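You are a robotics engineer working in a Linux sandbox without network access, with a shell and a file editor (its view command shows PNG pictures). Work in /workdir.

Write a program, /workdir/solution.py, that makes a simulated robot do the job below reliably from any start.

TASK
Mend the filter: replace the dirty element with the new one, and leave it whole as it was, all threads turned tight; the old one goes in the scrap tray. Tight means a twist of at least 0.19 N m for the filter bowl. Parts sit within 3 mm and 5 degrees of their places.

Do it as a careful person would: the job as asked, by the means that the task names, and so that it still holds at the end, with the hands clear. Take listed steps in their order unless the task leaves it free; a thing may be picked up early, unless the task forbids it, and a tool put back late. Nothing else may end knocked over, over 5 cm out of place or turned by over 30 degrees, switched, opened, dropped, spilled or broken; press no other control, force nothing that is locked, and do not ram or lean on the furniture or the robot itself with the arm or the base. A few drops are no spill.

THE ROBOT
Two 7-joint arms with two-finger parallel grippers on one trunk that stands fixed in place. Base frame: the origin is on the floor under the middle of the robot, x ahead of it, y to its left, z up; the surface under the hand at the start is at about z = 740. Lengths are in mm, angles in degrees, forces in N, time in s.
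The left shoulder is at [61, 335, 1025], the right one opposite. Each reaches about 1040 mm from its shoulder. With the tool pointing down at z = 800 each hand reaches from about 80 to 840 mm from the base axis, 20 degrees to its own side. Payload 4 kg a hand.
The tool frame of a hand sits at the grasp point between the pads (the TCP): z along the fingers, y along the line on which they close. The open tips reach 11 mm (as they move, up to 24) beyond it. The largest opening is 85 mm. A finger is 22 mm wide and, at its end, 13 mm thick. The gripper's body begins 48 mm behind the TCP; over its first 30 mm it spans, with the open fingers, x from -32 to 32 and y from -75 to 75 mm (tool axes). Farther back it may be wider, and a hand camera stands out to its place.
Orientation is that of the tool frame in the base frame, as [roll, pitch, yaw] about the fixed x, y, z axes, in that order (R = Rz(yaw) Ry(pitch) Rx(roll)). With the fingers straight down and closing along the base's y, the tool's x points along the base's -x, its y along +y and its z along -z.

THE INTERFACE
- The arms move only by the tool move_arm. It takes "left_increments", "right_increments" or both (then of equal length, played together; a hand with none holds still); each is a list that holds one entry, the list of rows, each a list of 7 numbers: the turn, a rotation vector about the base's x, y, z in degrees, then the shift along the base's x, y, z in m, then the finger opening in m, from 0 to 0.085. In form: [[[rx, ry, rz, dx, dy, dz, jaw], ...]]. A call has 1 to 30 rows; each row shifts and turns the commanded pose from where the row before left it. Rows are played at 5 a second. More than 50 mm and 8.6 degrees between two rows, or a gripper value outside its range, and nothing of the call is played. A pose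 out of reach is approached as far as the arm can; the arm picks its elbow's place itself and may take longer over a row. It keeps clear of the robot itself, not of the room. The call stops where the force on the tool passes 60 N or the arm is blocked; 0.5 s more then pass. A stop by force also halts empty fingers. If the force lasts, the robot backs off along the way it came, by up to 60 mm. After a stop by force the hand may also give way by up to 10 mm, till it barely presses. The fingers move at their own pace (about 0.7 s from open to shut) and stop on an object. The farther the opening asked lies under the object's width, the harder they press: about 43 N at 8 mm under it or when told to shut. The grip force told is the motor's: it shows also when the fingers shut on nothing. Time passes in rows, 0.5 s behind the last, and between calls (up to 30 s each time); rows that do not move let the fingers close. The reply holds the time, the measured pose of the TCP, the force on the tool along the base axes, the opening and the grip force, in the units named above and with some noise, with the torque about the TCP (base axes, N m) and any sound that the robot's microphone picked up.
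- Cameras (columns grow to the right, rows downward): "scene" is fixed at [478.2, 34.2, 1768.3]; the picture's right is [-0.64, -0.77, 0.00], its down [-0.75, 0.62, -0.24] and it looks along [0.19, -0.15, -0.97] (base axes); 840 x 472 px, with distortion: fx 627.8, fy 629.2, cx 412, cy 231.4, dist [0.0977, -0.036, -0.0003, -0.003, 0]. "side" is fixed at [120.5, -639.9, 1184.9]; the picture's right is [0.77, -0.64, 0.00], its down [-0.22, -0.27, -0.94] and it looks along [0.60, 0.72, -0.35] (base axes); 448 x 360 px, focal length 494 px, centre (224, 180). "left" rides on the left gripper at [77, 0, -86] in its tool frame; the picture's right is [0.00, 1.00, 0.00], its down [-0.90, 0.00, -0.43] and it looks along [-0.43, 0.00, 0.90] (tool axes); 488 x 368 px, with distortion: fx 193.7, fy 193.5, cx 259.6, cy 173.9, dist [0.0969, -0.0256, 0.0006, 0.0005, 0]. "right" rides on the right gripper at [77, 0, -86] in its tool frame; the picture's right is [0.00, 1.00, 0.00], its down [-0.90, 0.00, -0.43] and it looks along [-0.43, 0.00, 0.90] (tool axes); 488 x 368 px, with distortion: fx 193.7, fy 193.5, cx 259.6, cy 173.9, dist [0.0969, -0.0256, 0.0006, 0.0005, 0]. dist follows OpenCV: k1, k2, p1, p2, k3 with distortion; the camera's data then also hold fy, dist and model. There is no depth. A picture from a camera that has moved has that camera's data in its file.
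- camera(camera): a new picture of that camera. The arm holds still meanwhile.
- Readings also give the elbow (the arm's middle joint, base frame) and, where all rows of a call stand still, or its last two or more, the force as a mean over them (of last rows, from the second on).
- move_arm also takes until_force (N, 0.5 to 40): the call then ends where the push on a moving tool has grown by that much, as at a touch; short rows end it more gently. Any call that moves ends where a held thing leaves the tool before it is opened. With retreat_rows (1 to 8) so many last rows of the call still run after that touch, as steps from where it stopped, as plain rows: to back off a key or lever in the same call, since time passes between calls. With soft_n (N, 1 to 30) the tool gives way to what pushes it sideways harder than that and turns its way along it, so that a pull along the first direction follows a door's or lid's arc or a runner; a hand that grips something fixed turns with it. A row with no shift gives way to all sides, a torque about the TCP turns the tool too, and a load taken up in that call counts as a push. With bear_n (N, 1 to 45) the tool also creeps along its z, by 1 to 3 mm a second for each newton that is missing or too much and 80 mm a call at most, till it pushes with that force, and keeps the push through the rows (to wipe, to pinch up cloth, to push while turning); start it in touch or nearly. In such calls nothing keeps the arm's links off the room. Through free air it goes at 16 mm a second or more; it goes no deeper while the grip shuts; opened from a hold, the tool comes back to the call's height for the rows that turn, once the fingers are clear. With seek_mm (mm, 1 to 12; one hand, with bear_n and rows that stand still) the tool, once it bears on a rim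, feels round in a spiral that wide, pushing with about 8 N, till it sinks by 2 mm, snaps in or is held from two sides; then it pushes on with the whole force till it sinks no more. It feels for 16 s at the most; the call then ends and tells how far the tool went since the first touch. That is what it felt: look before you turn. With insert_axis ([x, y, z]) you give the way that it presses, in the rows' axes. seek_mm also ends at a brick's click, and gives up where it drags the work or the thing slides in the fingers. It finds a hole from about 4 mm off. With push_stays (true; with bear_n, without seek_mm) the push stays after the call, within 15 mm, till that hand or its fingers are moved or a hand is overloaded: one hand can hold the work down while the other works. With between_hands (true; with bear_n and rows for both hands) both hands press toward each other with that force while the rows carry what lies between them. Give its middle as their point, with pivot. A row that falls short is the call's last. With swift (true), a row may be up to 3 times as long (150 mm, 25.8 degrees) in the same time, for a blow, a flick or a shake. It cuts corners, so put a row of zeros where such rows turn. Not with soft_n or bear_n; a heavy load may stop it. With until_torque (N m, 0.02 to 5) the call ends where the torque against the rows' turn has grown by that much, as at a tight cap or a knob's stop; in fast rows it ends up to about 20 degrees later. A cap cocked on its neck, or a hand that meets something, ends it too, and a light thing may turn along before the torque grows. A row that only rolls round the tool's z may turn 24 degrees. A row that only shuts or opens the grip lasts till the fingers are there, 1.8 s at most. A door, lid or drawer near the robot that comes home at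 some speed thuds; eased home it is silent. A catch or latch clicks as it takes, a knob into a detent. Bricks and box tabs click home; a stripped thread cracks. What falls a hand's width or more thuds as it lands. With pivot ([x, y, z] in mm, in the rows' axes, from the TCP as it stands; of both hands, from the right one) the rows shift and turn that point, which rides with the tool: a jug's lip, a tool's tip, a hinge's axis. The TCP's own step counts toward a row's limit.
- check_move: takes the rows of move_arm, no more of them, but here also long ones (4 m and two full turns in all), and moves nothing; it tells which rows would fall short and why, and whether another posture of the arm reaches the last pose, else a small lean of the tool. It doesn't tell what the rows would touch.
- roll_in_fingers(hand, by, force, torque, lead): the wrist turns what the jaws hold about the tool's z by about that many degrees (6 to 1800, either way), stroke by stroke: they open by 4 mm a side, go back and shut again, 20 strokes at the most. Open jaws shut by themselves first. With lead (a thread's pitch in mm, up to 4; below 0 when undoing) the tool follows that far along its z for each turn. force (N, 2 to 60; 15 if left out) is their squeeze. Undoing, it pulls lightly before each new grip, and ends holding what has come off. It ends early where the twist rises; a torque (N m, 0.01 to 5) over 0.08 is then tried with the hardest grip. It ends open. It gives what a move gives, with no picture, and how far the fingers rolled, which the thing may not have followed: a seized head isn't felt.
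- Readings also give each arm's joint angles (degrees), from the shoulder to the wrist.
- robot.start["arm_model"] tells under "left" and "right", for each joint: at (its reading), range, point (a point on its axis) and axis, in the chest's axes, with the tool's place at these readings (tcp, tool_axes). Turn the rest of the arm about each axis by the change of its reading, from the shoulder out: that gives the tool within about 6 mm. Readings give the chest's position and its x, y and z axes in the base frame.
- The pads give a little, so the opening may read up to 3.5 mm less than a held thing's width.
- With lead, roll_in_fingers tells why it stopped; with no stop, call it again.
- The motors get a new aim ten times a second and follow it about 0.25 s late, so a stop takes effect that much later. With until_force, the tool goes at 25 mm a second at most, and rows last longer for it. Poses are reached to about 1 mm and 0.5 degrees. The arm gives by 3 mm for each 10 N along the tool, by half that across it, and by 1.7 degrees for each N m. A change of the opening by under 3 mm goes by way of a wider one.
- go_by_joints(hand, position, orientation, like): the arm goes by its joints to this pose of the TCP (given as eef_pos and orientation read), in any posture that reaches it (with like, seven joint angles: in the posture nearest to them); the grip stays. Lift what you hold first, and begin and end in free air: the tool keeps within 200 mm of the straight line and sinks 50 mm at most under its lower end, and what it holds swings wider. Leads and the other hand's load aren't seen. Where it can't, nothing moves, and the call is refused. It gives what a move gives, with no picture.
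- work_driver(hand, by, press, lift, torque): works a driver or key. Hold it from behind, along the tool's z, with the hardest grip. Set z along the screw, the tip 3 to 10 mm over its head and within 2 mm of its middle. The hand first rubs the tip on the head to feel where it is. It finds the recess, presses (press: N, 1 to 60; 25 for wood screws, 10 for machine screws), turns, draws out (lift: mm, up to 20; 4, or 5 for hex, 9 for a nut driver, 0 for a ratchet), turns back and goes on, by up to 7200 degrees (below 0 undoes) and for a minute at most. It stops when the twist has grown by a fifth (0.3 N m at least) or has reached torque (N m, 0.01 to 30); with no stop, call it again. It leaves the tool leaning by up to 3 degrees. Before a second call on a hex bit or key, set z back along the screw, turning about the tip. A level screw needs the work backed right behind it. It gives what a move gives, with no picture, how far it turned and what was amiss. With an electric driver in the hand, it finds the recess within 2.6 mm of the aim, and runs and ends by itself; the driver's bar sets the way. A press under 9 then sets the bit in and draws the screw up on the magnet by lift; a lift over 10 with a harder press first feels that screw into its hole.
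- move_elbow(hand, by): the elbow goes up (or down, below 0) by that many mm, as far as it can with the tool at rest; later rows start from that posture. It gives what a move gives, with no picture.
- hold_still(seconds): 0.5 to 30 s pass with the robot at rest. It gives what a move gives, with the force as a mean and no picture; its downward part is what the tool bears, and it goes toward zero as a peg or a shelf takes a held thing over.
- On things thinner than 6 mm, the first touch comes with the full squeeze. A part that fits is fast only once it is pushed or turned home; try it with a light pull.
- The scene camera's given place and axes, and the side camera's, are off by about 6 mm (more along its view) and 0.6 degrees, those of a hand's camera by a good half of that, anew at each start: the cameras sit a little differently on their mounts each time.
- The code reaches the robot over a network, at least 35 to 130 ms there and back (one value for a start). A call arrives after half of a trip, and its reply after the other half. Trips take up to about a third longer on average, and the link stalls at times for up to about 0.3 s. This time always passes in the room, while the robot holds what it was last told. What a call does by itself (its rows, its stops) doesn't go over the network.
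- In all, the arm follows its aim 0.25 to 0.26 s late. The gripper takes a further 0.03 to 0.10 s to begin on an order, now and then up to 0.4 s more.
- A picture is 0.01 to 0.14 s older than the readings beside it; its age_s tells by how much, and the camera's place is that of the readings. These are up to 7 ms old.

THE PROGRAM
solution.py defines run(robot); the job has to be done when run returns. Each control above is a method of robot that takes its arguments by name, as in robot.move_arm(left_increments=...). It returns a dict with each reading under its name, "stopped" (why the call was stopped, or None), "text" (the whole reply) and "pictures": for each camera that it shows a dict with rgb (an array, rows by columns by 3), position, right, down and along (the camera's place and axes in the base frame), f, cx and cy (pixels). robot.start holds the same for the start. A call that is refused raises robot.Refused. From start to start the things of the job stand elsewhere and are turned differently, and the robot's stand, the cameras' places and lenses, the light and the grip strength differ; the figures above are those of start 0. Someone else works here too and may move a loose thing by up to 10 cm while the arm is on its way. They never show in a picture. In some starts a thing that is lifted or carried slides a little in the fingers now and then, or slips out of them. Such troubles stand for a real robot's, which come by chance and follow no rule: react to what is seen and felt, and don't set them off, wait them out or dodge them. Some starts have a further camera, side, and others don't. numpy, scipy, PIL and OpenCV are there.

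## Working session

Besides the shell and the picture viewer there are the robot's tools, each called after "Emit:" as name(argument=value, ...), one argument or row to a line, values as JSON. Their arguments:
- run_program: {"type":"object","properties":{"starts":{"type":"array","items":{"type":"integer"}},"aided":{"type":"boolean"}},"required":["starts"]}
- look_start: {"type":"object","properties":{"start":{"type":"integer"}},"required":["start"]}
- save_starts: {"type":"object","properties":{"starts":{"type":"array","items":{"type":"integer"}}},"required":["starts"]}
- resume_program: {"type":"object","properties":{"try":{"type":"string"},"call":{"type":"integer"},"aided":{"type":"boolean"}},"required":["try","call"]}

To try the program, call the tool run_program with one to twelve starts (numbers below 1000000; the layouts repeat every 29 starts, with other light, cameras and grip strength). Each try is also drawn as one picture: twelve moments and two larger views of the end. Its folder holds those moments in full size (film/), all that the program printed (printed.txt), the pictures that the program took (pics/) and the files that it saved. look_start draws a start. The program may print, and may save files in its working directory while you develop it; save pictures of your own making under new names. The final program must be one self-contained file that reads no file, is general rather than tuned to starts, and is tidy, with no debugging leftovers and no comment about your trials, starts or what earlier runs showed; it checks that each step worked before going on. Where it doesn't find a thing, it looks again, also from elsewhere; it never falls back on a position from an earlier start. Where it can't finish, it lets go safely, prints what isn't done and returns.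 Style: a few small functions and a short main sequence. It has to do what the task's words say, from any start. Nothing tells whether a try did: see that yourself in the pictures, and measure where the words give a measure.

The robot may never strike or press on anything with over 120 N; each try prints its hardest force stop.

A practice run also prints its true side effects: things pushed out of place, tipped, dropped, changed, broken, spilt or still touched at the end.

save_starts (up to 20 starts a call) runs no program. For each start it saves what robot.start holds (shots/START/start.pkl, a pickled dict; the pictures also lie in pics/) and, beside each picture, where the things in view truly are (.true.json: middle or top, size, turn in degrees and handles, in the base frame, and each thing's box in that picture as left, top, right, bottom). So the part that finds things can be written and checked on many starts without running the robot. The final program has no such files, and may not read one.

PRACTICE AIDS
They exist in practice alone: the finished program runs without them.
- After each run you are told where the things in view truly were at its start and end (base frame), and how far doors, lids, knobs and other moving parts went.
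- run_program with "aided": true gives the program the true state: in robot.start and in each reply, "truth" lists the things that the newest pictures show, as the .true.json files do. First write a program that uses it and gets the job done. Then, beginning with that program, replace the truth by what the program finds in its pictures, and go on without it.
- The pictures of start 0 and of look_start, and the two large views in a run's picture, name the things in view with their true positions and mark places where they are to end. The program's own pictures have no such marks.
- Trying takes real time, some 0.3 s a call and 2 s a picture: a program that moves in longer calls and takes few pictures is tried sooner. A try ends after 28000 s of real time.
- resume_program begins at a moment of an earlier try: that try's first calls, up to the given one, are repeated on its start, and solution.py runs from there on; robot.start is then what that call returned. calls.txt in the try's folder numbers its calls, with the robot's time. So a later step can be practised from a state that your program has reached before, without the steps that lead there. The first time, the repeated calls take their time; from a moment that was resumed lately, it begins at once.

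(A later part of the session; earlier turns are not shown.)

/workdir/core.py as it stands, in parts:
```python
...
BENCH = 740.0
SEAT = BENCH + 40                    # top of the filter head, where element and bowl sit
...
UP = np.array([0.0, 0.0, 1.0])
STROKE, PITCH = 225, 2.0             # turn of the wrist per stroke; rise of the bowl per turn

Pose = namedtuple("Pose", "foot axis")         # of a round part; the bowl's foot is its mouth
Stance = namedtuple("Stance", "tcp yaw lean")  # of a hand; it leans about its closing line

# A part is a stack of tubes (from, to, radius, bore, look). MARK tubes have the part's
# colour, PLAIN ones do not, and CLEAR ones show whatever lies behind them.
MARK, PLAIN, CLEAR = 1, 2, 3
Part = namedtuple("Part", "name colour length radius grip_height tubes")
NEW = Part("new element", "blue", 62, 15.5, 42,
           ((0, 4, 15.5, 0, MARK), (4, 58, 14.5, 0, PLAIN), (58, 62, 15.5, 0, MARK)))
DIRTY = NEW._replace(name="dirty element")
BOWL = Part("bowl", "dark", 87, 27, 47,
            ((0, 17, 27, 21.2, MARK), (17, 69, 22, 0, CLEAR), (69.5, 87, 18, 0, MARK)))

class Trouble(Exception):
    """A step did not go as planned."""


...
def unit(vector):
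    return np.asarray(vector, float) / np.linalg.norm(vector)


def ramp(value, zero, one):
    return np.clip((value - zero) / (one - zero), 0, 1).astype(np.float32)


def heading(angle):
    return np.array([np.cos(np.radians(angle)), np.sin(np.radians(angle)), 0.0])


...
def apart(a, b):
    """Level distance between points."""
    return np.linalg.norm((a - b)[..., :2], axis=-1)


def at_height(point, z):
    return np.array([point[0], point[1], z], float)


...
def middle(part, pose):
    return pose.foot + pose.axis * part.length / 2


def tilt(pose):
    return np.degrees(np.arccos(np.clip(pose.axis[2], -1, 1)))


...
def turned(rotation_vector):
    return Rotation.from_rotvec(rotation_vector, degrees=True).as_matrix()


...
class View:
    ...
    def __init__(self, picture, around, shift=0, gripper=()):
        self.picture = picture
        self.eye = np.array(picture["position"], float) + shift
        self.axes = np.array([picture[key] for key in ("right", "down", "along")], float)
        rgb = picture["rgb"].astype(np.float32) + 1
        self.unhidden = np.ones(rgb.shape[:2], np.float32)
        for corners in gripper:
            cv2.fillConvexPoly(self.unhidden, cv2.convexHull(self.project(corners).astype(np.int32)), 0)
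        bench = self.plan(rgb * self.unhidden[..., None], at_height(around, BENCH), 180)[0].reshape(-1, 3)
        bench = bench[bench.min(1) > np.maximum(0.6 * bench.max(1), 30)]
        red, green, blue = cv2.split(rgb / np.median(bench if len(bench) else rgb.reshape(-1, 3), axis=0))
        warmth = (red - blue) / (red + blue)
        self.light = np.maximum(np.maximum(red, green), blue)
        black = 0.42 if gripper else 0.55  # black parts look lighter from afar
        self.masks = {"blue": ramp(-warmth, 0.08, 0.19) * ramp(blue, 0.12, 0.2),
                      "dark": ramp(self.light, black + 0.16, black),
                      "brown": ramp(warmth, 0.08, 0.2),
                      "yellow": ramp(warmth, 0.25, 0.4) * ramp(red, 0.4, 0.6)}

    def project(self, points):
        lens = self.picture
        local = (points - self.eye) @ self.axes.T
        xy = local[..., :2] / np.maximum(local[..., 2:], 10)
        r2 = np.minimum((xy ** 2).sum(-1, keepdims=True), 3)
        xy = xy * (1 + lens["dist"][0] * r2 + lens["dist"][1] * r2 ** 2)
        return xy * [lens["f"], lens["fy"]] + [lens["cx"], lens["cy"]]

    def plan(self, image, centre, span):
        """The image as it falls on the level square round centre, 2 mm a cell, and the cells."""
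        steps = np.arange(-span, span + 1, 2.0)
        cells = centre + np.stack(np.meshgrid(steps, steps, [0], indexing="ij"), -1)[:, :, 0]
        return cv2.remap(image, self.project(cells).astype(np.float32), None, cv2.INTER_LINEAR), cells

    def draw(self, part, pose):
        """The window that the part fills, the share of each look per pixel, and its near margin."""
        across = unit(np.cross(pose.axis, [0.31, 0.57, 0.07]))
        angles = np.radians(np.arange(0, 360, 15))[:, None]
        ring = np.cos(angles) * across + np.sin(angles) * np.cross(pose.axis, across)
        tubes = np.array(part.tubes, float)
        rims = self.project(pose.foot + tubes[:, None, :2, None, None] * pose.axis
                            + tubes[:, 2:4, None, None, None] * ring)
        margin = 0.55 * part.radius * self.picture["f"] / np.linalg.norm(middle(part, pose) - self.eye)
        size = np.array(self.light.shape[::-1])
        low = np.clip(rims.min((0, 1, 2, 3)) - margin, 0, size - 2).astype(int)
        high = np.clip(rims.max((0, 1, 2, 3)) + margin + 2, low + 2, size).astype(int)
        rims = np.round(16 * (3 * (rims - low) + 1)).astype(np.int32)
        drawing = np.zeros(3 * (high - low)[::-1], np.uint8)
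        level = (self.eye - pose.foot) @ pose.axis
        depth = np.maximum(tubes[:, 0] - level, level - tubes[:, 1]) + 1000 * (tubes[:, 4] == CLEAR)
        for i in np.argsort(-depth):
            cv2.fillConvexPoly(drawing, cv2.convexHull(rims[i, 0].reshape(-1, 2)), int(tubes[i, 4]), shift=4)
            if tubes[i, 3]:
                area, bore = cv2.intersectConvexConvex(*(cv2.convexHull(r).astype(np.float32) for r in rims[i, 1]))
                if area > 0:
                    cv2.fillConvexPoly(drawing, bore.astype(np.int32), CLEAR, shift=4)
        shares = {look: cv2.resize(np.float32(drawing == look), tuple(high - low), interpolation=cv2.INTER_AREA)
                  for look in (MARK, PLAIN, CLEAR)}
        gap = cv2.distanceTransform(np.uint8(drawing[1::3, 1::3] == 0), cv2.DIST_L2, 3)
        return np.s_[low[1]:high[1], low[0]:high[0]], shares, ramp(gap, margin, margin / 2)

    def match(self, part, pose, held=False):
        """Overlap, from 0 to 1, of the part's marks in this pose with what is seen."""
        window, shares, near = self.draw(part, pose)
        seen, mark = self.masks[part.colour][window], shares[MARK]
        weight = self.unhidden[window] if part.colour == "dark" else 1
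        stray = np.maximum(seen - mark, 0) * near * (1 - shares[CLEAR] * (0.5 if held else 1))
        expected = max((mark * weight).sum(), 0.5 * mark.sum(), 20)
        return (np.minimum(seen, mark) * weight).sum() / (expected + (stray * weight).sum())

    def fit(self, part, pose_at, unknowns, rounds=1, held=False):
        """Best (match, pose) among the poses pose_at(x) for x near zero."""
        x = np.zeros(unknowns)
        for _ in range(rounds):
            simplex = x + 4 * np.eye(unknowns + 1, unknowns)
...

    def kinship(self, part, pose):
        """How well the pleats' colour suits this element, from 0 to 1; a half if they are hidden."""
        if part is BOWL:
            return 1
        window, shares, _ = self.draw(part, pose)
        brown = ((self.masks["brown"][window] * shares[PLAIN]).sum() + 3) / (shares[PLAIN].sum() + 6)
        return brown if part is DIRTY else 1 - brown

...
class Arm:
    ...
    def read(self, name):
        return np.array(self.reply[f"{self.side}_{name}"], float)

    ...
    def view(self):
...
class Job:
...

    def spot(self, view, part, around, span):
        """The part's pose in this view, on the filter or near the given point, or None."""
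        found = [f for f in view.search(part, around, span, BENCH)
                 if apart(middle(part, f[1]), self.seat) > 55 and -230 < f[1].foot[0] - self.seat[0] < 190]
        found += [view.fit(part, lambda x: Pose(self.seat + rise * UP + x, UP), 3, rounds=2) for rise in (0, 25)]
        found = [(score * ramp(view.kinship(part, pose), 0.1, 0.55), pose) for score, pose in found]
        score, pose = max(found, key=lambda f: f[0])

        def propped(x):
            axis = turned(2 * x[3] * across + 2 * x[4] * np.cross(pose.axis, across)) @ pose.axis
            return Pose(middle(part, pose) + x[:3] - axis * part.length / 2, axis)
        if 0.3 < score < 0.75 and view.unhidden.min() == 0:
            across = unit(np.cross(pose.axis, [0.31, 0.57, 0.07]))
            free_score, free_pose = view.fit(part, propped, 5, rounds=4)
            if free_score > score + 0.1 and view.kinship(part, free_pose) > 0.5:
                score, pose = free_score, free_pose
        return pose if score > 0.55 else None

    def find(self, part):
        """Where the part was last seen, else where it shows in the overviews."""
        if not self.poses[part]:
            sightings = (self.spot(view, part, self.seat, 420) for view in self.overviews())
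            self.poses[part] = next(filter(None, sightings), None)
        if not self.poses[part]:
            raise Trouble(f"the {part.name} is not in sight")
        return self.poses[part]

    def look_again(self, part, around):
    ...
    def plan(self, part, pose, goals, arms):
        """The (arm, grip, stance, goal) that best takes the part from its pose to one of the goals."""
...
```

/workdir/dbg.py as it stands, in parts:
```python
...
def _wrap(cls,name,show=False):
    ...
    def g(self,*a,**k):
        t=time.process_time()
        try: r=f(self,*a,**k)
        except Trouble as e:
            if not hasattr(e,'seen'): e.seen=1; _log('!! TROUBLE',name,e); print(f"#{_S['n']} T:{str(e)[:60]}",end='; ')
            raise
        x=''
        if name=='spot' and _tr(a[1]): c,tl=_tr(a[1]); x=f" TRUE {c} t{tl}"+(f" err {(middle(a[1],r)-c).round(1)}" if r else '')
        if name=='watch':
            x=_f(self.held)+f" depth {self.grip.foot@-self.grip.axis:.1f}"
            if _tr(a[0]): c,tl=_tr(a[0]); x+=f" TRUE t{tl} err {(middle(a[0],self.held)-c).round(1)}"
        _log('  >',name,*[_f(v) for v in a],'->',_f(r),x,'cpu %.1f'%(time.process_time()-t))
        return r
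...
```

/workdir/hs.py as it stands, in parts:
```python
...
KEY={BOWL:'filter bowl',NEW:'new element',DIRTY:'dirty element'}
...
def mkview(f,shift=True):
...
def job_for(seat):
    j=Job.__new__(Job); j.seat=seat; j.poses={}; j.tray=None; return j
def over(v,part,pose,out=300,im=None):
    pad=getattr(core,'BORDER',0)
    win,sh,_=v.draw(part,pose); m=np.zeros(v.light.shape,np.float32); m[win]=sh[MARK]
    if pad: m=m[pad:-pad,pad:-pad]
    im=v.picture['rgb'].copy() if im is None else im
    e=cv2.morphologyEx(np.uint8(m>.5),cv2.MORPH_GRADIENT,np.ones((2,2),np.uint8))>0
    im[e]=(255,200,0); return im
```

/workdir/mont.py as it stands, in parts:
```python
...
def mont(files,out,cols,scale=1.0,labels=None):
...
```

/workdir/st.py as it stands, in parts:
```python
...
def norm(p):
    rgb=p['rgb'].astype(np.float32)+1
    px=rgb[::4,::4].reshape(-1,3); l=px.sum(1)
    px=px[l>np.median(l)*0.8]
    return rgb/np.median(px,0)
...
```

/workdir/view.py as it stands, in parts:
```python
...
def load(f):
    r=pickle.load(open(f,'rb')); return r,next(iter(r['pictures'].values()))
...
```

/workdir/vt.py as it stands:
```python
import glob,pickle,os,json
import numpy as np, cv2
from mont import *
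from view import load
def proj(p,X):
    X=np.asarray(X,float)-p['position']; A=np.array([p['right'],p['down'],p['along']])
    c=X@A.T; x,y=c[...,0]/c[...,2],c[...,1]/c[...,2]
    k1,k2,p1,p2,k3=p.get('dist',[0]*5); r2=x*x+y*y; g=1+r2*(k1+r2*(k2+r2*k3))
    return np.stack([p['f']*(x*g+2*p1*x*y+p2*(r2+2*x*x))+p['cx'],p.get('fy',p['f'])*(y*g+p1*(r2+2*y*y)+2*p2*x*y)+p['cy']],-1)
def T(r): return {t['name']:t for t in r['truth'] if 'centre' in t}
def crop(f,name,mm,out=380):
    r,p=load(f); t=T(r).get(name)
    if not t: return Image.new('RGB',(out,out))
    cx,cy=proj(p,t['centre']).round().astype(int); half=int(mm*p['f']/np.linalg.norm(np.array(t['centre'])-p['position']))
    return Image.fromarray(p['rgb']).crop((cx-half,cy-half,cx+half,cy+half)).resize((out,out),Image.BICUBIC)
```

```bash
cd /workdir && cp core.py core_v1.py && python3 - <<'E'
s=open('core.py').read()
def rep(a,b):
    global s
    assert s.count(a)==1,(s.count(a),a)
    s=s.replace(a,b)
rep('''STROKE, PITCH = 225, 2.0             # turn of the wrist per stroke; rise of the bowl per turn
''','''STROKE, PITCH = 225, 2.0             # turn of the wrist per stroke; rise of the bowl per turn
BORDER = 150                         # pixels added round a picture, for parts that reach out of it
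''')
rep('''        rgb = picture["rgb"].astype(np.float32) + 1
        self.unhidden = np.ones(rgb.shape[:2], np.float32)
''','''        self.close = bool(gripper)
        rgb = np.pad(picture["rgb"].astype(np.float32), ((BORDER,), (BORDER,), (0,))) + 1
        self.unhidden = np.pad(np.ones(picture["rgb"].shape[:2], np.float32), BORDER)
''')
rep('''        red, green, blue = cv2.split(rgb / np.median(bench if len(bench) else rgb.reshape(-1, 3), axis=0))
''','''        red, green, blue = cv2.split(rgb / np.median(bench if len(bench) else rgb[self.unhidden > 0], axis=0))
''')
rep('''        black = 0.42 if gripper else 0.55  # black parts look lighter from afar
        self.masks = {"blue": ramp(-warmth, 0.08, 0.19) * ramp(blue, 0.12, 0.2),
                      "dark": ramp(self.light, black + 0.16, black),
                      "brown": ramp(warmth, 0.08, 0.2),
                      "yellow": ramp(warmth, 0.25, 0.4) * ramp(red, 0.4, 0.6)}
''','''        self.masks = {"blue": ramp(-warmth, 0.08, 0.19) * ramp(blue, 0.12, 0.2),
                      "brown": ramp(warmth, 0.08, 0.2) * ramp(red, 0.05, 0.1),
                      "yellow": ramp(warmth, 0.25, 0.4) * ramp(red, 0.4, 0.6)}
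        black = 0.42 if self.close else 0.55  # black parts look lighter from afar
        self.masks["black"] = ramp(self.light, black + 0.16, black) * (1 - self.masks["blue"] - self.masks["brown"])
''')
rep('''BOWL = Part("bowl", "dark",''','''BOWL = Part("bowl", "black",''')
rep('''        return xy * [lens["f"], lens["fy"]] + [lens["cx"], lens["cy"]]''','''        return xy * [lens["f"], lens["fy"]] + [lens["cx"], lens["cy"]] + BORDER''')
rep('''        weight = self.unhidden[window] if part.colour == "dark" else 1
        stray = np.maximum(seen - mark, 0) * near * (1 - shares[CLEAR] * (0.5 if held else 1))
        expected = max((mark * weight).sum(), 0.5 * mark.sum(), 20)
''','''        weight = self.unhidden[window] if part is BOWL else 1  # the gripper is black too
        stray = np.maximum(seen - mark, 0) * near * (1 - shares[CLEAR] / 2)
        expected = max((mark * weight).sum(), (0.5 if held else 0.9) * mark.sum(), 20)
''')
rep('''view.unhidden.min() == 0:''','''view.close:''')
open('core.py','w').write(s)
E
cat > t2.py <<'E'
"""spot on every hand snap for every part; dumps results"""
from hs import *
import sys,multiprocessing as mp,time
HELD={'bowl':('bowl_up','bowl_carried','bowl_down','bowl_up2','bowl_carried2','bowl_on')}
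def one(f):
    cv2.setNumThreads(1)
    r,v,arm,seat=mkview(f)
    if 'truth' not in r or arm.read('grip_width')<54: return []
    t=T(r); out=[]; j=job_for(seat)
    for part in (BOWL,NEW,DIRTY):
        t0=time.process_time(); j.score=None
        pose=j.spot(v,part,arm.tcp,170); q=t.get(KEY[part])
        out.append(dict(f=f,part=part.name,pose=pose,score=j.score,true=q and (np.array(q['centre']),q['tilt']),tcp=arm.tcp,seat=seat,cpu=time.process_time()-t0,
            covered=bool(part is not BOWL and q and 'filter bowl' in t and apart(np.array(q['centre']),np.array(t['filter bowl']['centre']))<10)))
    return out
if __name__=='__main__':
    fs=[f for g in sys.argv[1:] for f in sorted(glob.glob(g)) if 'scene' not in f]
    with mp.Pool(2) as p: res=sum(p.map(one,fs,chunksize=6),[])
    pickle.dump(res,open('res.pkl','wb')); print(len(res))
E
cat > t3.py <<'E'
from hs import *
import sys
res=pickle.load(open('res.pkl','rb')); P={p.name:p for p in KEY}; ok=[];bad=[];miss=[]
for d in res:
    part=P[d['part']]; q=d['true']; pose=d['pose']
    if d['covered']: continue
    if pose:
        if q and np.linalg.norm(middle(part,pose)-q[0])<14 and (abs(tilt(pose)-q[1])<15 or abs(180-tilt(pose)-q[1])<15): ok.append(d)
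        else: bad.append(d)
    elif q and apart(q[0],d['tcp'])<110: miss.append(d)
print('ok',len(ok),'bad',len(bad),'miss',len(miss),'cpu %.1f'%np.mean([d['cpu'] for d in res]))
for n in P: print(n,'ok scores',np.percentile([d['score'] for d in ok if d['part']==n],[0,5,25,50,100]).round(2),'none',np.percentile([d['score'] for d in res if d['part']==n and not d['pose'] and not d['true']] or [0],[50,95,100]).round(2))
ims=[];lab=[]
for k,l in (('BAD',bad),('MISS',miss)):
  for d in l[:int(sys.argv[1])]:
    part=P[d['part']]; pose=d['pose']
    print(k,d['f'][5:-4].replace('snap_',''),d['part'][:5],'%.2f'%d['score'],pose and (middle(part,pose).round(),round(tilt(pose))),'true',d['true'])
    r,v,arm,seat=mkview(d['f']); ims.append(Image.fromarray(over(v,part,pose) if pose else v.picture['rgb'])); lab.append(k+d['f'][5:-4].replace('snap_','')+d['part'][:5])
if ims: mont(ims[:12],'v/a.png',4,.75,lab)
E
python3 - <<'E'
s=open('/workdir/core.py').read()
s=s.replace("        return pose if score > 0.55 else None","        self.score = score\n        return pose if score > 0.55 else None")
open('/workdir/core.py','w').write(s)
E
time python3 t2.py 'runs/014*/snap*' 'runs/013*/snap*' 'runs/012_start5/snap*' && python3 t3.py 12
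```

```text
225
ok 94 bad 42 miss 1 cpu 1.3
bowl ok scores [0.64 0.71 0.73 0.75 0.9 ] none [0. 0. 0.]
new element ok scores [0.67 0.81 0.86 0.88 0.95] none [0. 0. 0.]
dirty element ok scores [0.75 0.77 0.81 0.83 0.86] none [0. 0. 0.]
BAD 014_start0/03_right_x new e 0.69 (array([ 833., -428., -312.]), 0) true (array([ 577., -261.,  771.]), 0)
BAD 014_start0/07_right_x bowl 0.67 (array([  286., -1232., -1341.]), 0) true (array([ 709., -221.,  783.]), 0)
BAD 014_start0/08_right_x bowl 0.66 (array([ 718., -243.,  763.]), 80) true (array([ 709., -221.,  783.]), 0)
BAD 014_start0/08_right_x new e 0.57 (array([776., -46., 756.]), 90) true (array([ 577., -261.,  771.]), 0)
BAD 014_start0/11_left_x bowl 0.81 (array([ 711., -216.,  754.]), 27) true (array([ 709., -221.,  783.]), 0)
BAD 014_start0/11_left_x new e 0.80 (array([685., -44., 818.]), 0) true (array([ 577., -261.,  771.]), 0)
BAD 014_start0/16_left_x new e 0.62 (array([699., 165., 771.]), 0) true (array([ 577., -261.,  771.]), 0)
BAD 014_start0/20_right_x bowl 0.58 (array([ 709., -228.,  767.]), 90) true (array([ 709., -221.,  783.]), 0)
BAD 014_start14/08_left_x new e 0.56 (array([638.,   3., 657.]), 74) true (array([654.,  87., 771.]), 0)
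BAD 014_start14/14_left_x new e 0.70 (array([601.,   6., 768.]), 26) true (array([654.,  87., 771.]), 0)
BAD 014_start14/16_left_x dirty 0.60 (array([885., 257., 637.]), 0) true (array([685.,  10., 811.]), 0)
BAD 014_start14/17_left_x dirty 0.60 (array([881., 250., 642.]), 0) true (array([685.,  10., 811.]), 0)
MISS 014_start0/07_right_x dirty 0.00 None true (array([685., -40., 811.]), 0)
real	2m40.259s
user	5m6.533s
sys	0m1.896s
```

View /workdir/v/a.png

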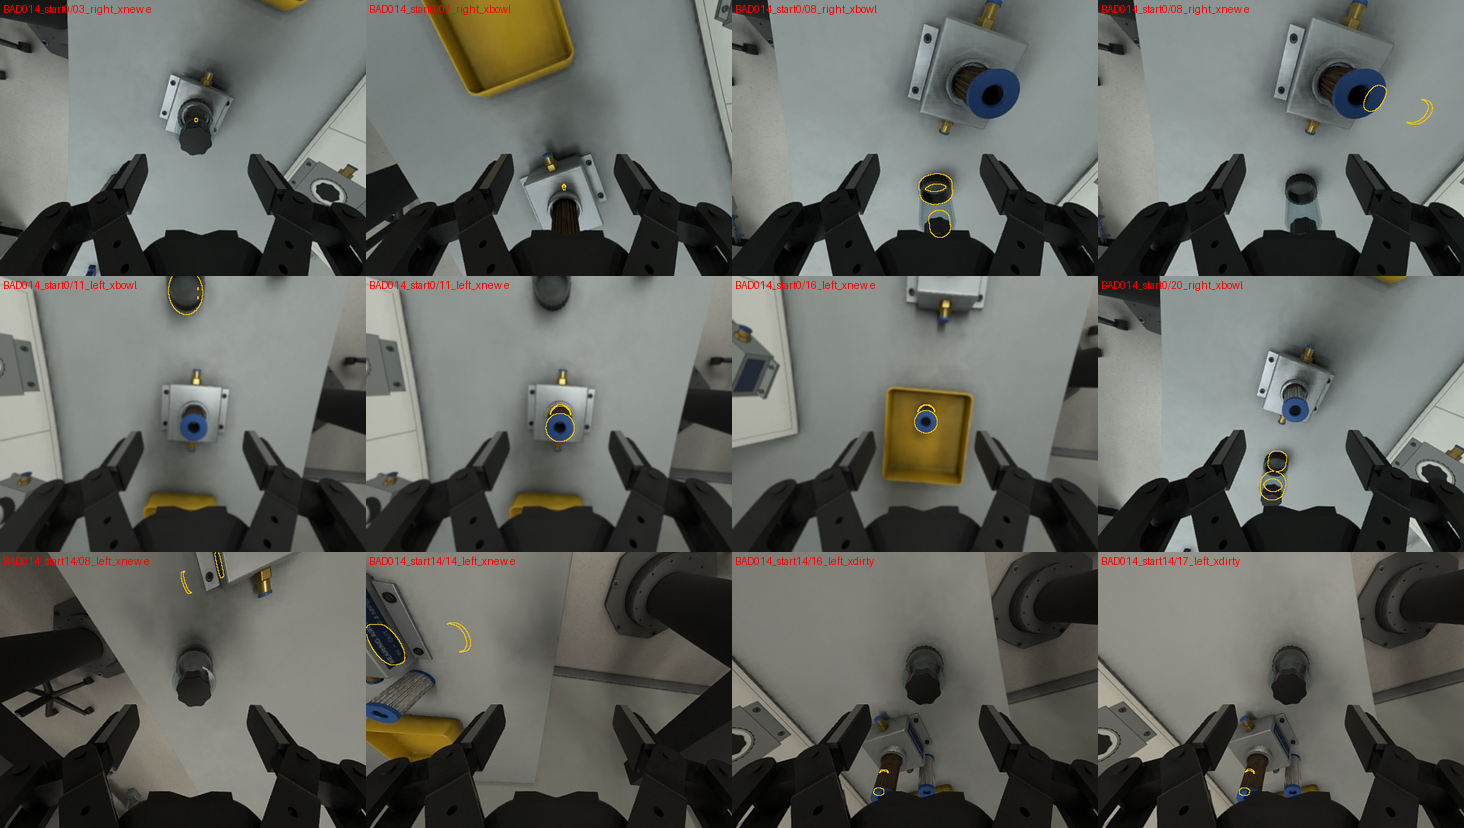

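```bash
cd /workdir && python3 - <<'E'
s=open('core.py').read()
def rep(a,b):
    global s
    assert s.count(a)==1,(s.count(a),a)
    s=s.replace(a,b)
def between(a,b,new):
    global s
    i=s.index(a); j=s.index(b,i); s=s[:i]+new+s[j:]
between('# A part is a stack of tubes','\n\nclass Trouble','''# A part is three tubes (from, to, radius, bore): a body between two ends of the part's colour.
Part = namedtuple("Part", "name colour length radius grip_height tubes")
NEW = Part("new element", "blue", 62, 15.5, 42, ((0, 4, 15.5, 0), (4, 58, 14.5, 0), (58, 62, 15.5, 0)))
DIRTY = NEW._replace(name="dirty element")
BOWL = Part("bowl", "black", 87, 27, 47, ((0, 17, 27, 21.2), (17, 69, 22, 0), (69.5, 87, 18, 0)))
''')
between('    def draw(self','    def kinship','''    def draw(self, part, pose):
        """The window that the part fills, each tube's share of its pixels, and the pixels near it."""
        angles = np.radians(np.arange(0, 360, 15))
        ring = np.column_stack([np.cos(angles), np.sin(angles)]) @ square_to(pose.axis)
        tubes = np.array(part.tubes, float)
        rims = self.project(pose.foot + tubes[:, None, :2, None, None] * pose.axis
                            + tubes[:, 2:, None, None, None] * ring)
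        margin = 0.55 * part.radius * self.picture["f"] / np.linalg.norm(middle(part, pose) - self.eye)
        size = np.array(self.light.shape[::-1])
        low = np.clip(rims.min((0, 1, 2, 3)) - margin, 0, size - 2).astype(int)
        high = np.clip(rims.max((0, 1, 2, 3)) + margin + 2, low + 2, size).astype(int)
        rims = np.round(16 * (3 * (rims - low) + 1)).astype(np.int32)
        drawing = np.zeros(3 * (high - low)[::-1], np.uint8)
        level = (self.eye - pose.foot) @ pose.axis
        depth = np.maximum(tubes[:, 0] - level, level - tubes[:, 1])
        depth[1] += 1000 * (part is BOWL)  # its body is clear and hides nothing
        for i in np.argsort(-depth):
            cv2.fillConvexPoly(drawing, cv2.convexHull(rims[i, 0].reshape(-1, 2)), int(i) + 1, shift=4)
            if tubes[i, 3]:
                area, bore = cv2.intersectConvexConvex(*(cv2.convexHull(r).astype(np.float32) for r in rims[i, 1]))
                if area > 0:
                    cv2.fillConvexPoly(drawing, bore.astype(np.int32), 2, shift=4)
        shares = [cv2.resize(np.float32(drawing == i), tuple(high - low), interpolation=cv2.INTER_AREA) for i in (1, 2, 3)]
        gap = cv2.distanceTransform(np.uint8(drawing[1::3, 1::3] == 0), cv2.DIST_L2, 3)
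        return np.s_[low[1]:high[1], low[0]:high[0]], shares, ramp(gap, margin, margin / 2)

    def match(self, part, pose, held=False):
        """Overlap, from 0 to 1, of the part's ends in this pose with what is seen of its colour."""
        window, (first, body, last), near = self.draw(part, pose)
        seen, ends = self.masks[part.colour][window], first + last
        weight = self.unhidden[window] if part is BOWL else 1  # the gripper is black too
        stray = np.maximum(seen - ends, 0) * near * (1 - CLEARW * body * (part is BOWL))
        hits = [(np.minimum(seen, end) * weight).sum() for end in (first, last)]
        expected = max((ends * weight).sum(), (0.5 if held else 0.9) * ends.sum(), 20)
        overlap = sum(hits) / (expected + (stray * weight).sum())
        if held or tilt(pose) < 15:
            return overlap
        return overlap * (0.4 + min(0.55, (hits[0] + 1) / (first.sum() + 1), (hits[1] + 1) / (last.sum() + 1)))

    def fit(self, part, pose_at, unknowns, rounds=1, held=False):
        """Best (match, pose) among the poses pose_at(x) for x near zero."""
        x = np.zeros(unknowns)
        for _ in range(rounds):
            simplex = x - np.copysign(4, x) * np.eye(unknowns + 1, unknowns)
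            best = minimize(lambda x: -self.match(part, pose_at(x), held), x, method="Nelder-Mead",
                            bounds=[(-15, 15)] * unknowns, options={"initial_simplex": simplex, "xatol": 0.15, "fatol": 1})
            x = best.x
        return -best.fun, pose_at(x)

    def search(self, part, around, span, support):
        """(match, pose) of the part standing and lying on the support at each blob of its colour."""
        image, cells = self.plan(self.masks[part.colour] * self.unhidden, at_height(around, support + 40), span)
        blobs = cv2.GaussianBlur(image, (0, 0), 4.5) - cv2.GaussianBlur(image, (0, 0), 13)
        peaks = (blobs == cv2.dilate(blobs, np.ones((11, 11)))) & (blobs > 0.04)
        top = np.mean(part.tubes[-1][:2])
        for peak in cells[peaks][np.argsort(-blobs[peaks])][:14]:
            ray = (peak - self.eye) / (peak - self.eye)[2]
            yield self.fit(part, lambda x: Pose(peak + ray * (top - 40) + [*x, -top], UP), 2)

            def lying(x, angle):
                axis = heading(angle + 2 * x[2])
                return Pose(peak + ray * (part.radius - 40) + [*x[:2], 0] - top * axis, axis)
            angle = max(range(0, 360, 15), key=lambda a: self.match(part, lying([0, 0, 0], a)))
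            yield self.fit(part, lambda x: lying(x, angle), 3)

''')
rep('''        window, shares, _ = self.draw(part, pose)
        brown = ((self.masks["brown"][window] * shares[PLAIN]).sum() + 3) / (shares[PLAIN].sum() + 6)
''','''        window, (_, pleats, _), _ = self.draw(part, pose)
        pleats = pleats * self.unhidden[window]
        brown = ((self.masks["brown"][window] * pleats).sum() + 3) / (pleats.sum() + 6)
''')
rep('''def tilt(pose):''','''def square_to(axis):
    """Two directions square to the axis and to each other."""
    across = unit(np.cross(axis, [0.31, 0.57, 0.07]))
    return np.array([across, np.cross(axis, across)])


def tilt(pose):''')
rep('''BORDER = 150 ''','''CLEARW=0.75
BORDER = 150 ''')
between('    def spot(self','    def find(self','''    def spot(self, view, part, around, span):
        """The part's pose in this view, on the filter or near the given point, or None."""
        def rate(score, pose):
            centre = middle(part, pose)
            lowest = centre[2] - half_height(part, pose)
            ground = SEAT if apart(centre, self.seat) < 45 else BENCH
            twin = self.poses.get(NEW if part is DIRTY else DIRTY)
            if (not -8 < lowest - ground < 40 or not -230 < centre[0] - self.seat[0] < 190
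                    or part is not BOWL and twin and np.linalg.norm(centre - middle(NEW, twin)) < 22):
                return 0, pose
            return score * ramp(view.kinship(part, pose), 0.1, 0.55), pose

        def propped(x):
            axis = turned(3 * x[3:] @ square_to(pose.axis)) @ pose.axis
            return Pose(middle(part, pose) + 2 * x[:3] - axis * part.length / 2, axis)

        found = [*view.search(part, around, span, BENCH)]
        found += [view.fit(part, lambda x: Pose(self.seat + rise * UP + x, UP), 3, rounds=2) for rise in (0, 25)]
        score, pose = max((rate(*f) for f in found), key=lambda f: f[0])
        if view.close and 0.3 < score < 0.75:
            free = rate(*view.fit(part, propped, 5, rounds=4))
            if free[0] > max(0.7, score + 0.12):
                score, pose = free
        self.score = score
        return pose if score > 0.6 else None

''')
rep('''def square_to(axis):''','''def half_height(part, pose):
    return part.length / 2 * abs(pose.axis[2]) + part.radius * np.hypot(*pose.axis[:2])


def square_to(axis):''')
open('core.py','w').write(s)
h=open('hs.py').read().replace('m[win]=sh[MARK]','m[win]=sh[0]+sh[2]'); open('hs.py','w').write(h)
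t=open('t2.py').read()
t=t.replace("t=T(r); out=[]; j=job_for(seat)","""t=T(r); out=[]; j=job_for(seat)
    for g in sorted(glob.glob(os.path.dirname(f)+'/snap_*.pkl')):
        if g>f: break
        rr=load(g)[0]
        for part in (NEW,DIRTY):
            q='truth' in rr and T(rr).get(KEY[part])
            if q: j.poses[part]=Pose(np.array(q['centre'])-31*UP,UP)
    if 'truth' in r and DIRTY not in j.poses: j.poses[DIRTY]=Pose(seat,UP)""")
open('t2.py','w').write(t)
E
time python3 t2.py 'runs/014*/snap*' 'runs/013*/snap*' 'runs/012_start5/snap*' && python3 t3.py 12
```

```text
225
ok 96 bad 7 miss 2 cpu 1.4
bowl ok scores [0.65 0.68 0.75 0.78 0.88] none [0. 0. 0.]
new element ok scores [0.67 0.79 0.84 0.87 0.95] none [0. 0. 0.]
dirty element ok scores [0.73 0.74 0.8  0.83 0.86] none [0. 0. 0.]
BAD 014_start14/18_left_x bowl 0.62 (array([602., -91., 784.]), 0) true (array([ 582., -112.,  783.]), 0)
BAD 013_start11/01_right_lying bowl 0.66 (array([ 545., -129.,  767.]), 90) true (array([585.,  10., 824.]), 0)
BAD 013_start23/01_right_lying bowl 0.62 (array([ 759., -346.,  767.]), 90) true (array([585., -40., 824.]), 0)
BAD 013_start38/01_right_lying bowl 0.64 (array([ 696., -446.,  767.]), 90) true (array([585., -40., 824.]), 0)
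BAD 013_start5/01_right_lying bowl 0.60 (array([ 717., -313.,  767.]), 90) true (array([585., -40., 824.]), 0)
BAD 012_start5/24_right_lost bowl 0.67 (array([576., -25., 820.]), 0) true (array([587., -42., 867.]), 90)
BAD 012_start5/25_right_lost bowl 0.67 (array([577., -25., 820.]), 0) true (array([587., -42., 867.]), 90)
MISS 014_start0/07_right_x dirty 0.01 None true (array([685., -40., 811.]), 0)
MISS 014_start14/27_left_x new e 0.52 None true (array([685.,  10., 811.]), 0)
real	2m54.758s
user	5m32.323s
sys	0m2.198s
```

View /workdir/v/a.png

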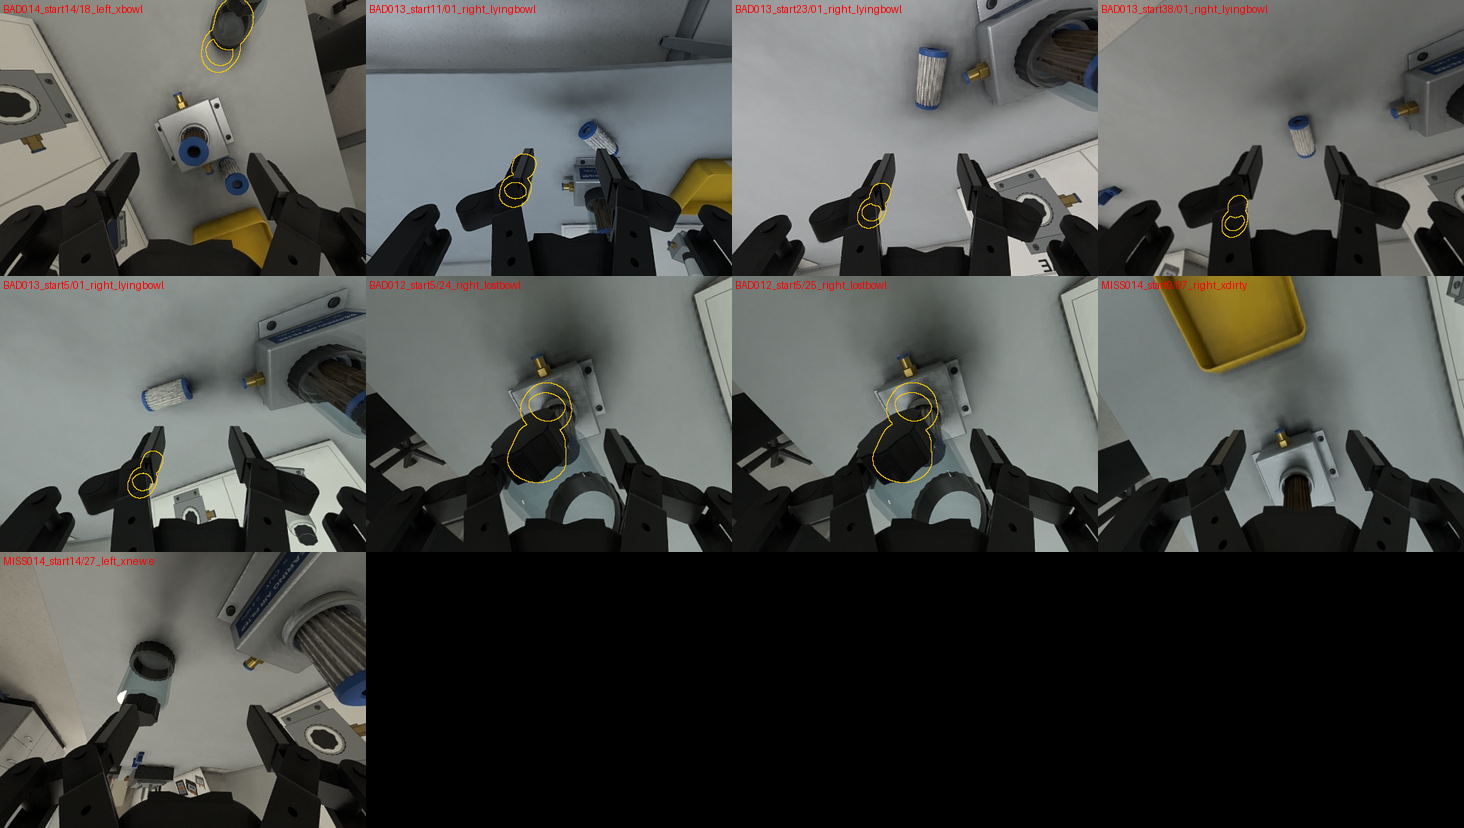

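```bash
cd /workdir && sed -i 's/^CLEARW=0.75/CLEARW=0.9/' core.py && time python3 t2.py 'runs/011*/snap*' 'runs/012*/snap*' && python3 t3.py 12
```

```text
396
ok 190 bad 9 miss 0 cpu 1.3
bowl ok scores [0.65 0.69 0.8  0.82 0.95] none [0. 0. 0.]
new element ok scores [0.63 0.78 0.83 0.85 0.96] none [0. 0. 0.]
dirty element ok scores [0.8  0.8  0.81 0.82 0.87] none [0. 0. 0.]
BAD 011_start10/13_right_new bowl 0.79 (array([ 446., -150.,  767.]), 90) true (array([ 437., -162.,  783.]), 0)
BAD 011_start21/07_right_dirty bowl 0.68 (array([ 438., -170.,  767.]), 90) true (array([ 436., -160.,  783.]), 0)
BAD 012_start1/13_right_new bowl 0.74 (array([466., -65., 798.]), 15) true (array([489.,  36., 783.]), 0)
BAD 012_start12/13_right_new bowl 0.72 (array([561., -22., 767.]), 90) true (array([554., -40., 783.]), 0)
BAD 012_start13/13_right_new bowl 0.61 (array([480., -84., 784.]), 0) true (array([504., -39., 783.]), 0)
BAD 012_start2/19_right_bowl_table new e 0.65 (array([642., -14., 771.]), 0) true (array([585., -40., 811.]), 0)
BAD 012_start5/24_right_lost bowl 0.68 (array([541., -65., 784.]), 0) true (array([587., -42., 867.]), 90)
BAD 012_start5/25_right_lost bowl 0.68 (array([542., -66., 784.]), 0) true (array([587., -42., 867.]), 90)
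BAD 012_start6/11_left_in_tray new e 0.71 (array([732.,  81., 769.]), 15) true (array([ 511., -182.,  771.]), 0)
real	4m33.622s
user	8m53.763s
sys	0m0.970s
```

```bash
cd /workdir && cat > t4.py <<'E'
"""scene snaps: spot each part over the whole bench"""
from hs import *
import sys,multiprocessing as mp,time
def one(f):
    cv2.setNumThreads(1)
    r,v,arm,seat=mkview(f)
    if 'truth' not in r: return []
    t=T(r); out=[]; j=job_for(seat)
    for part in (NEW,DIRTY):
        q=t.get(KEY[part])
        if q: j.poses[part]=Pose(np.array(q['centre'])-31*UP,UP)
    for part in (BOWL,NEW,DIRTY):
        t0=time.process_time(); q=t.get(KEY[part])
        pose=j.spot(v,part,seat,420)
        out.append(dict(f=f,part=part.name,pose=pose,score=j.score,true=q and (np.array(q['centre']),q['tilt']),tcp=q and np.array(q['centre']),seat=seat,cpu=time.process_time()-t0,
            covered=bool(part is not BOWL and q and 'filter bowl' in t and apart(np.array(q['centre']),np.array(t['filter bowl']['centre']))<10)))
    return out
if __name__=='__main__':
    fs=[f for g in sys.argv[1:] for f in sorted(glob.glob(g)) if 'scene' in f]
    with mp.Pool(2) as p: res=sum(p.map(one,fs,chunksize=2),[])
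    pickle.dump(res,open('res.pkl','wb')); print(len(res))
E
cp v/a.png v/b.png; time python3 t4.py 'runs/01[12]*/snap*before_new*' 'runs/01[123]*/snap*scene_l*' 'runs/011*/snap*tray*' && sed -i 's/-q\[0\])<14 and/-q[0])<(22 if "scene" in d["f"] else 14) and/' t3.py && python3 t3.py 16
```

```text
90
ok 56 bad 2 miss 25 cpu 1.6
bowl ok scores [0.65 0.72 0.83 0.86 0.9 ] none [0. 0. 0.]
new element ok scores [0.63 0.69 0.85 0.88 0.91] none [0. 0. 0.]
dirty element ok scores [0.75 0.75 0.75 0.75 0.79] none [0. 0. 0.]
BAD 012_start5/12_scene_before_new bowl 0.62 (array([363., 401., 767.]), 90) true (array([ 449., -136.,  767.]), 91)
BAD 012_start5/28_scene_lost bowl 0.62 (array([ 374., -413.,  784.]), 0) true (array([-400.,  362.,   27.]), 91)
MISS 011_start14/12_scene_before_new dirty 0.00 None true (array([695., 251., 775.]), 0)
MISS 011_start16/12_scene_before_new dirty 0.25 None true (array([694., 251., 775.]), 0)
MISS 011_start21/12_scene_before_new dirty 0.45 None true (array([545., 199., 775.]), 0)
MISS 011_start3/12_scene_before_new dirty 0.41 None true (array([546., 300., 775.]), 0)
MISS 012_start1/12_scene_before_new dirty 0.05 None true (array([645., 200., 775.]), 0)
MISS 012_start11/12_scene_before_new dirty 0.36 None true (array([598., 251., 775.]), 0)
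MISS 012_start12/12_scene_before_new dirty 0.00 None true (array([696., 200., 775.]), 0)
MISS 012_start13/12_scene_before_new dirty 0.40 None true (array([643., 200., 775.]), 0)
MISS 012_start15/12_scene_before_new dirty 0.00 None true (array([646., 249., 775.]), 0)
MISS 012_start17/12_scene_before_new bowl 0.49 None true (array([ 437., -158.,  783.]), 0)
MISS 012_start17/12_scene_before_new dirty 0.00 None true (array([545., 202., 775.]), 0)
MISS 012_start2/12_scene_before_new bowl 0.48 None true (array([ 484., -160.,  783.]), 0)
MISS 012_start2/12_scene_before_new dirty 0.01 None true (array([595., 201., 775.]), 0)
MISS 012_start5/12_scene_before_new dirty 0.00 None true (array([596., 200., 775.]), 0)
MISS 012_start7/12_scene_before_new bowl 0.27 None true (array([484.,  81., 783.]), 0)
MISS 012_start7/12_scene_before_new dirty 0.01 None true (array([594., 200., 775.]), 0)
real	1m18.813s
user	2m22.576s
sys	0m0.795s
```

View /workdir/v/b.png

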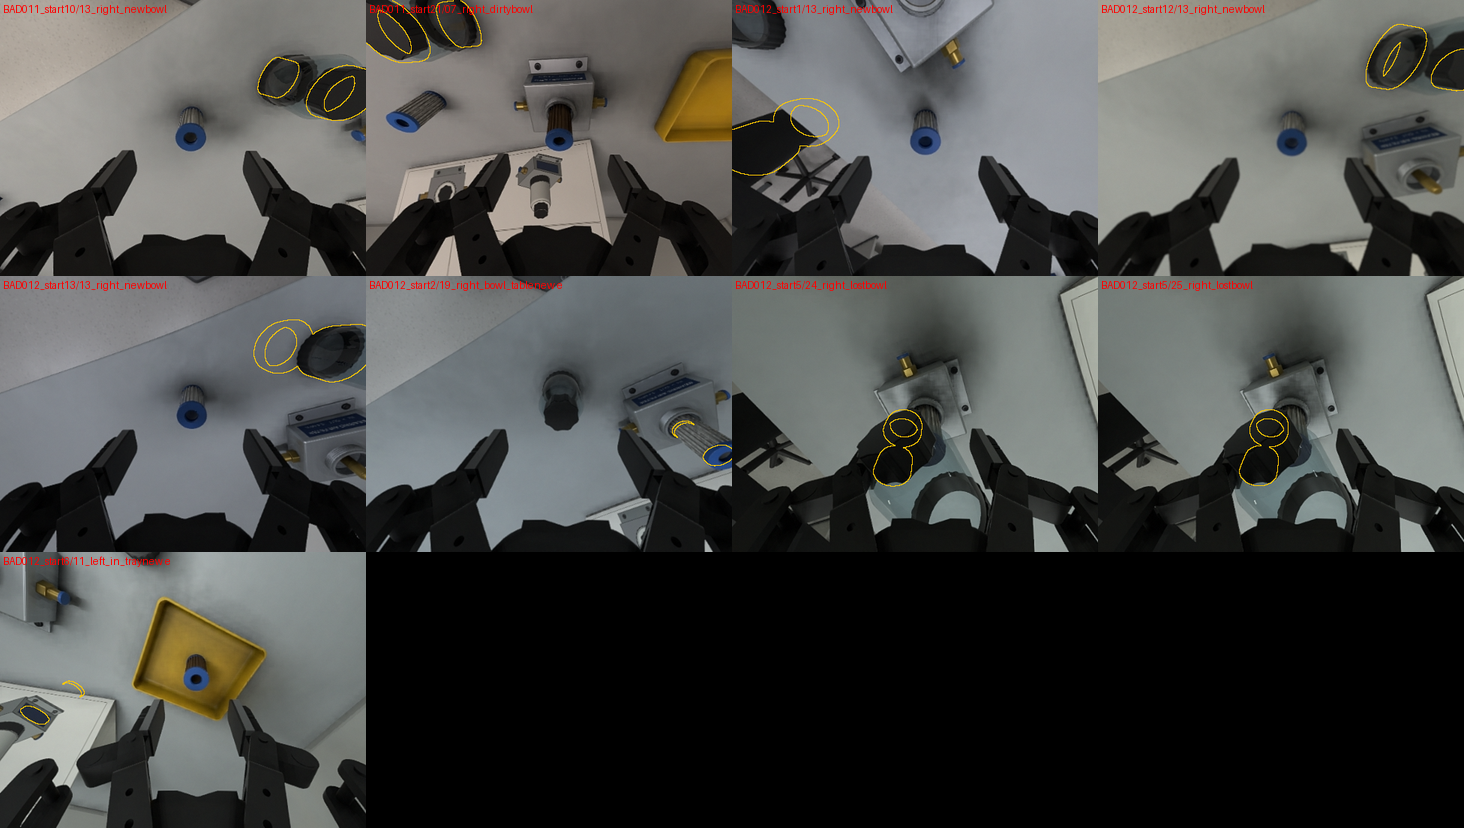

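```bash
cd /workdir && cat > t5.py <<'E'
from hs import *
res=pickle.load(open('res.pkl','rb')); P={p.name:p for p in KEY}; ims=[];lab=[]
for d in res:
    if d['covered'] or not d['true'] or d['true'][0][2]<700: continue
    if d['pose'] and np.linalg.norm(middle(P[d['part']],d['pose'])-d['true'][0])<22: continue
    if d['part']=='dirty element' and sum('dirty' in l for l in lab)>=5: continue
    ims.append(crop(d['f'],KEY[P[d['part']]],110,230)); lab.append(d['f'][5:16]+d['part'][:5]+' %.2f'%d['score'])
mont(ims,'v/a.png',6,1,lab)
E
python3 t5.py
```

```text
(no output)
```

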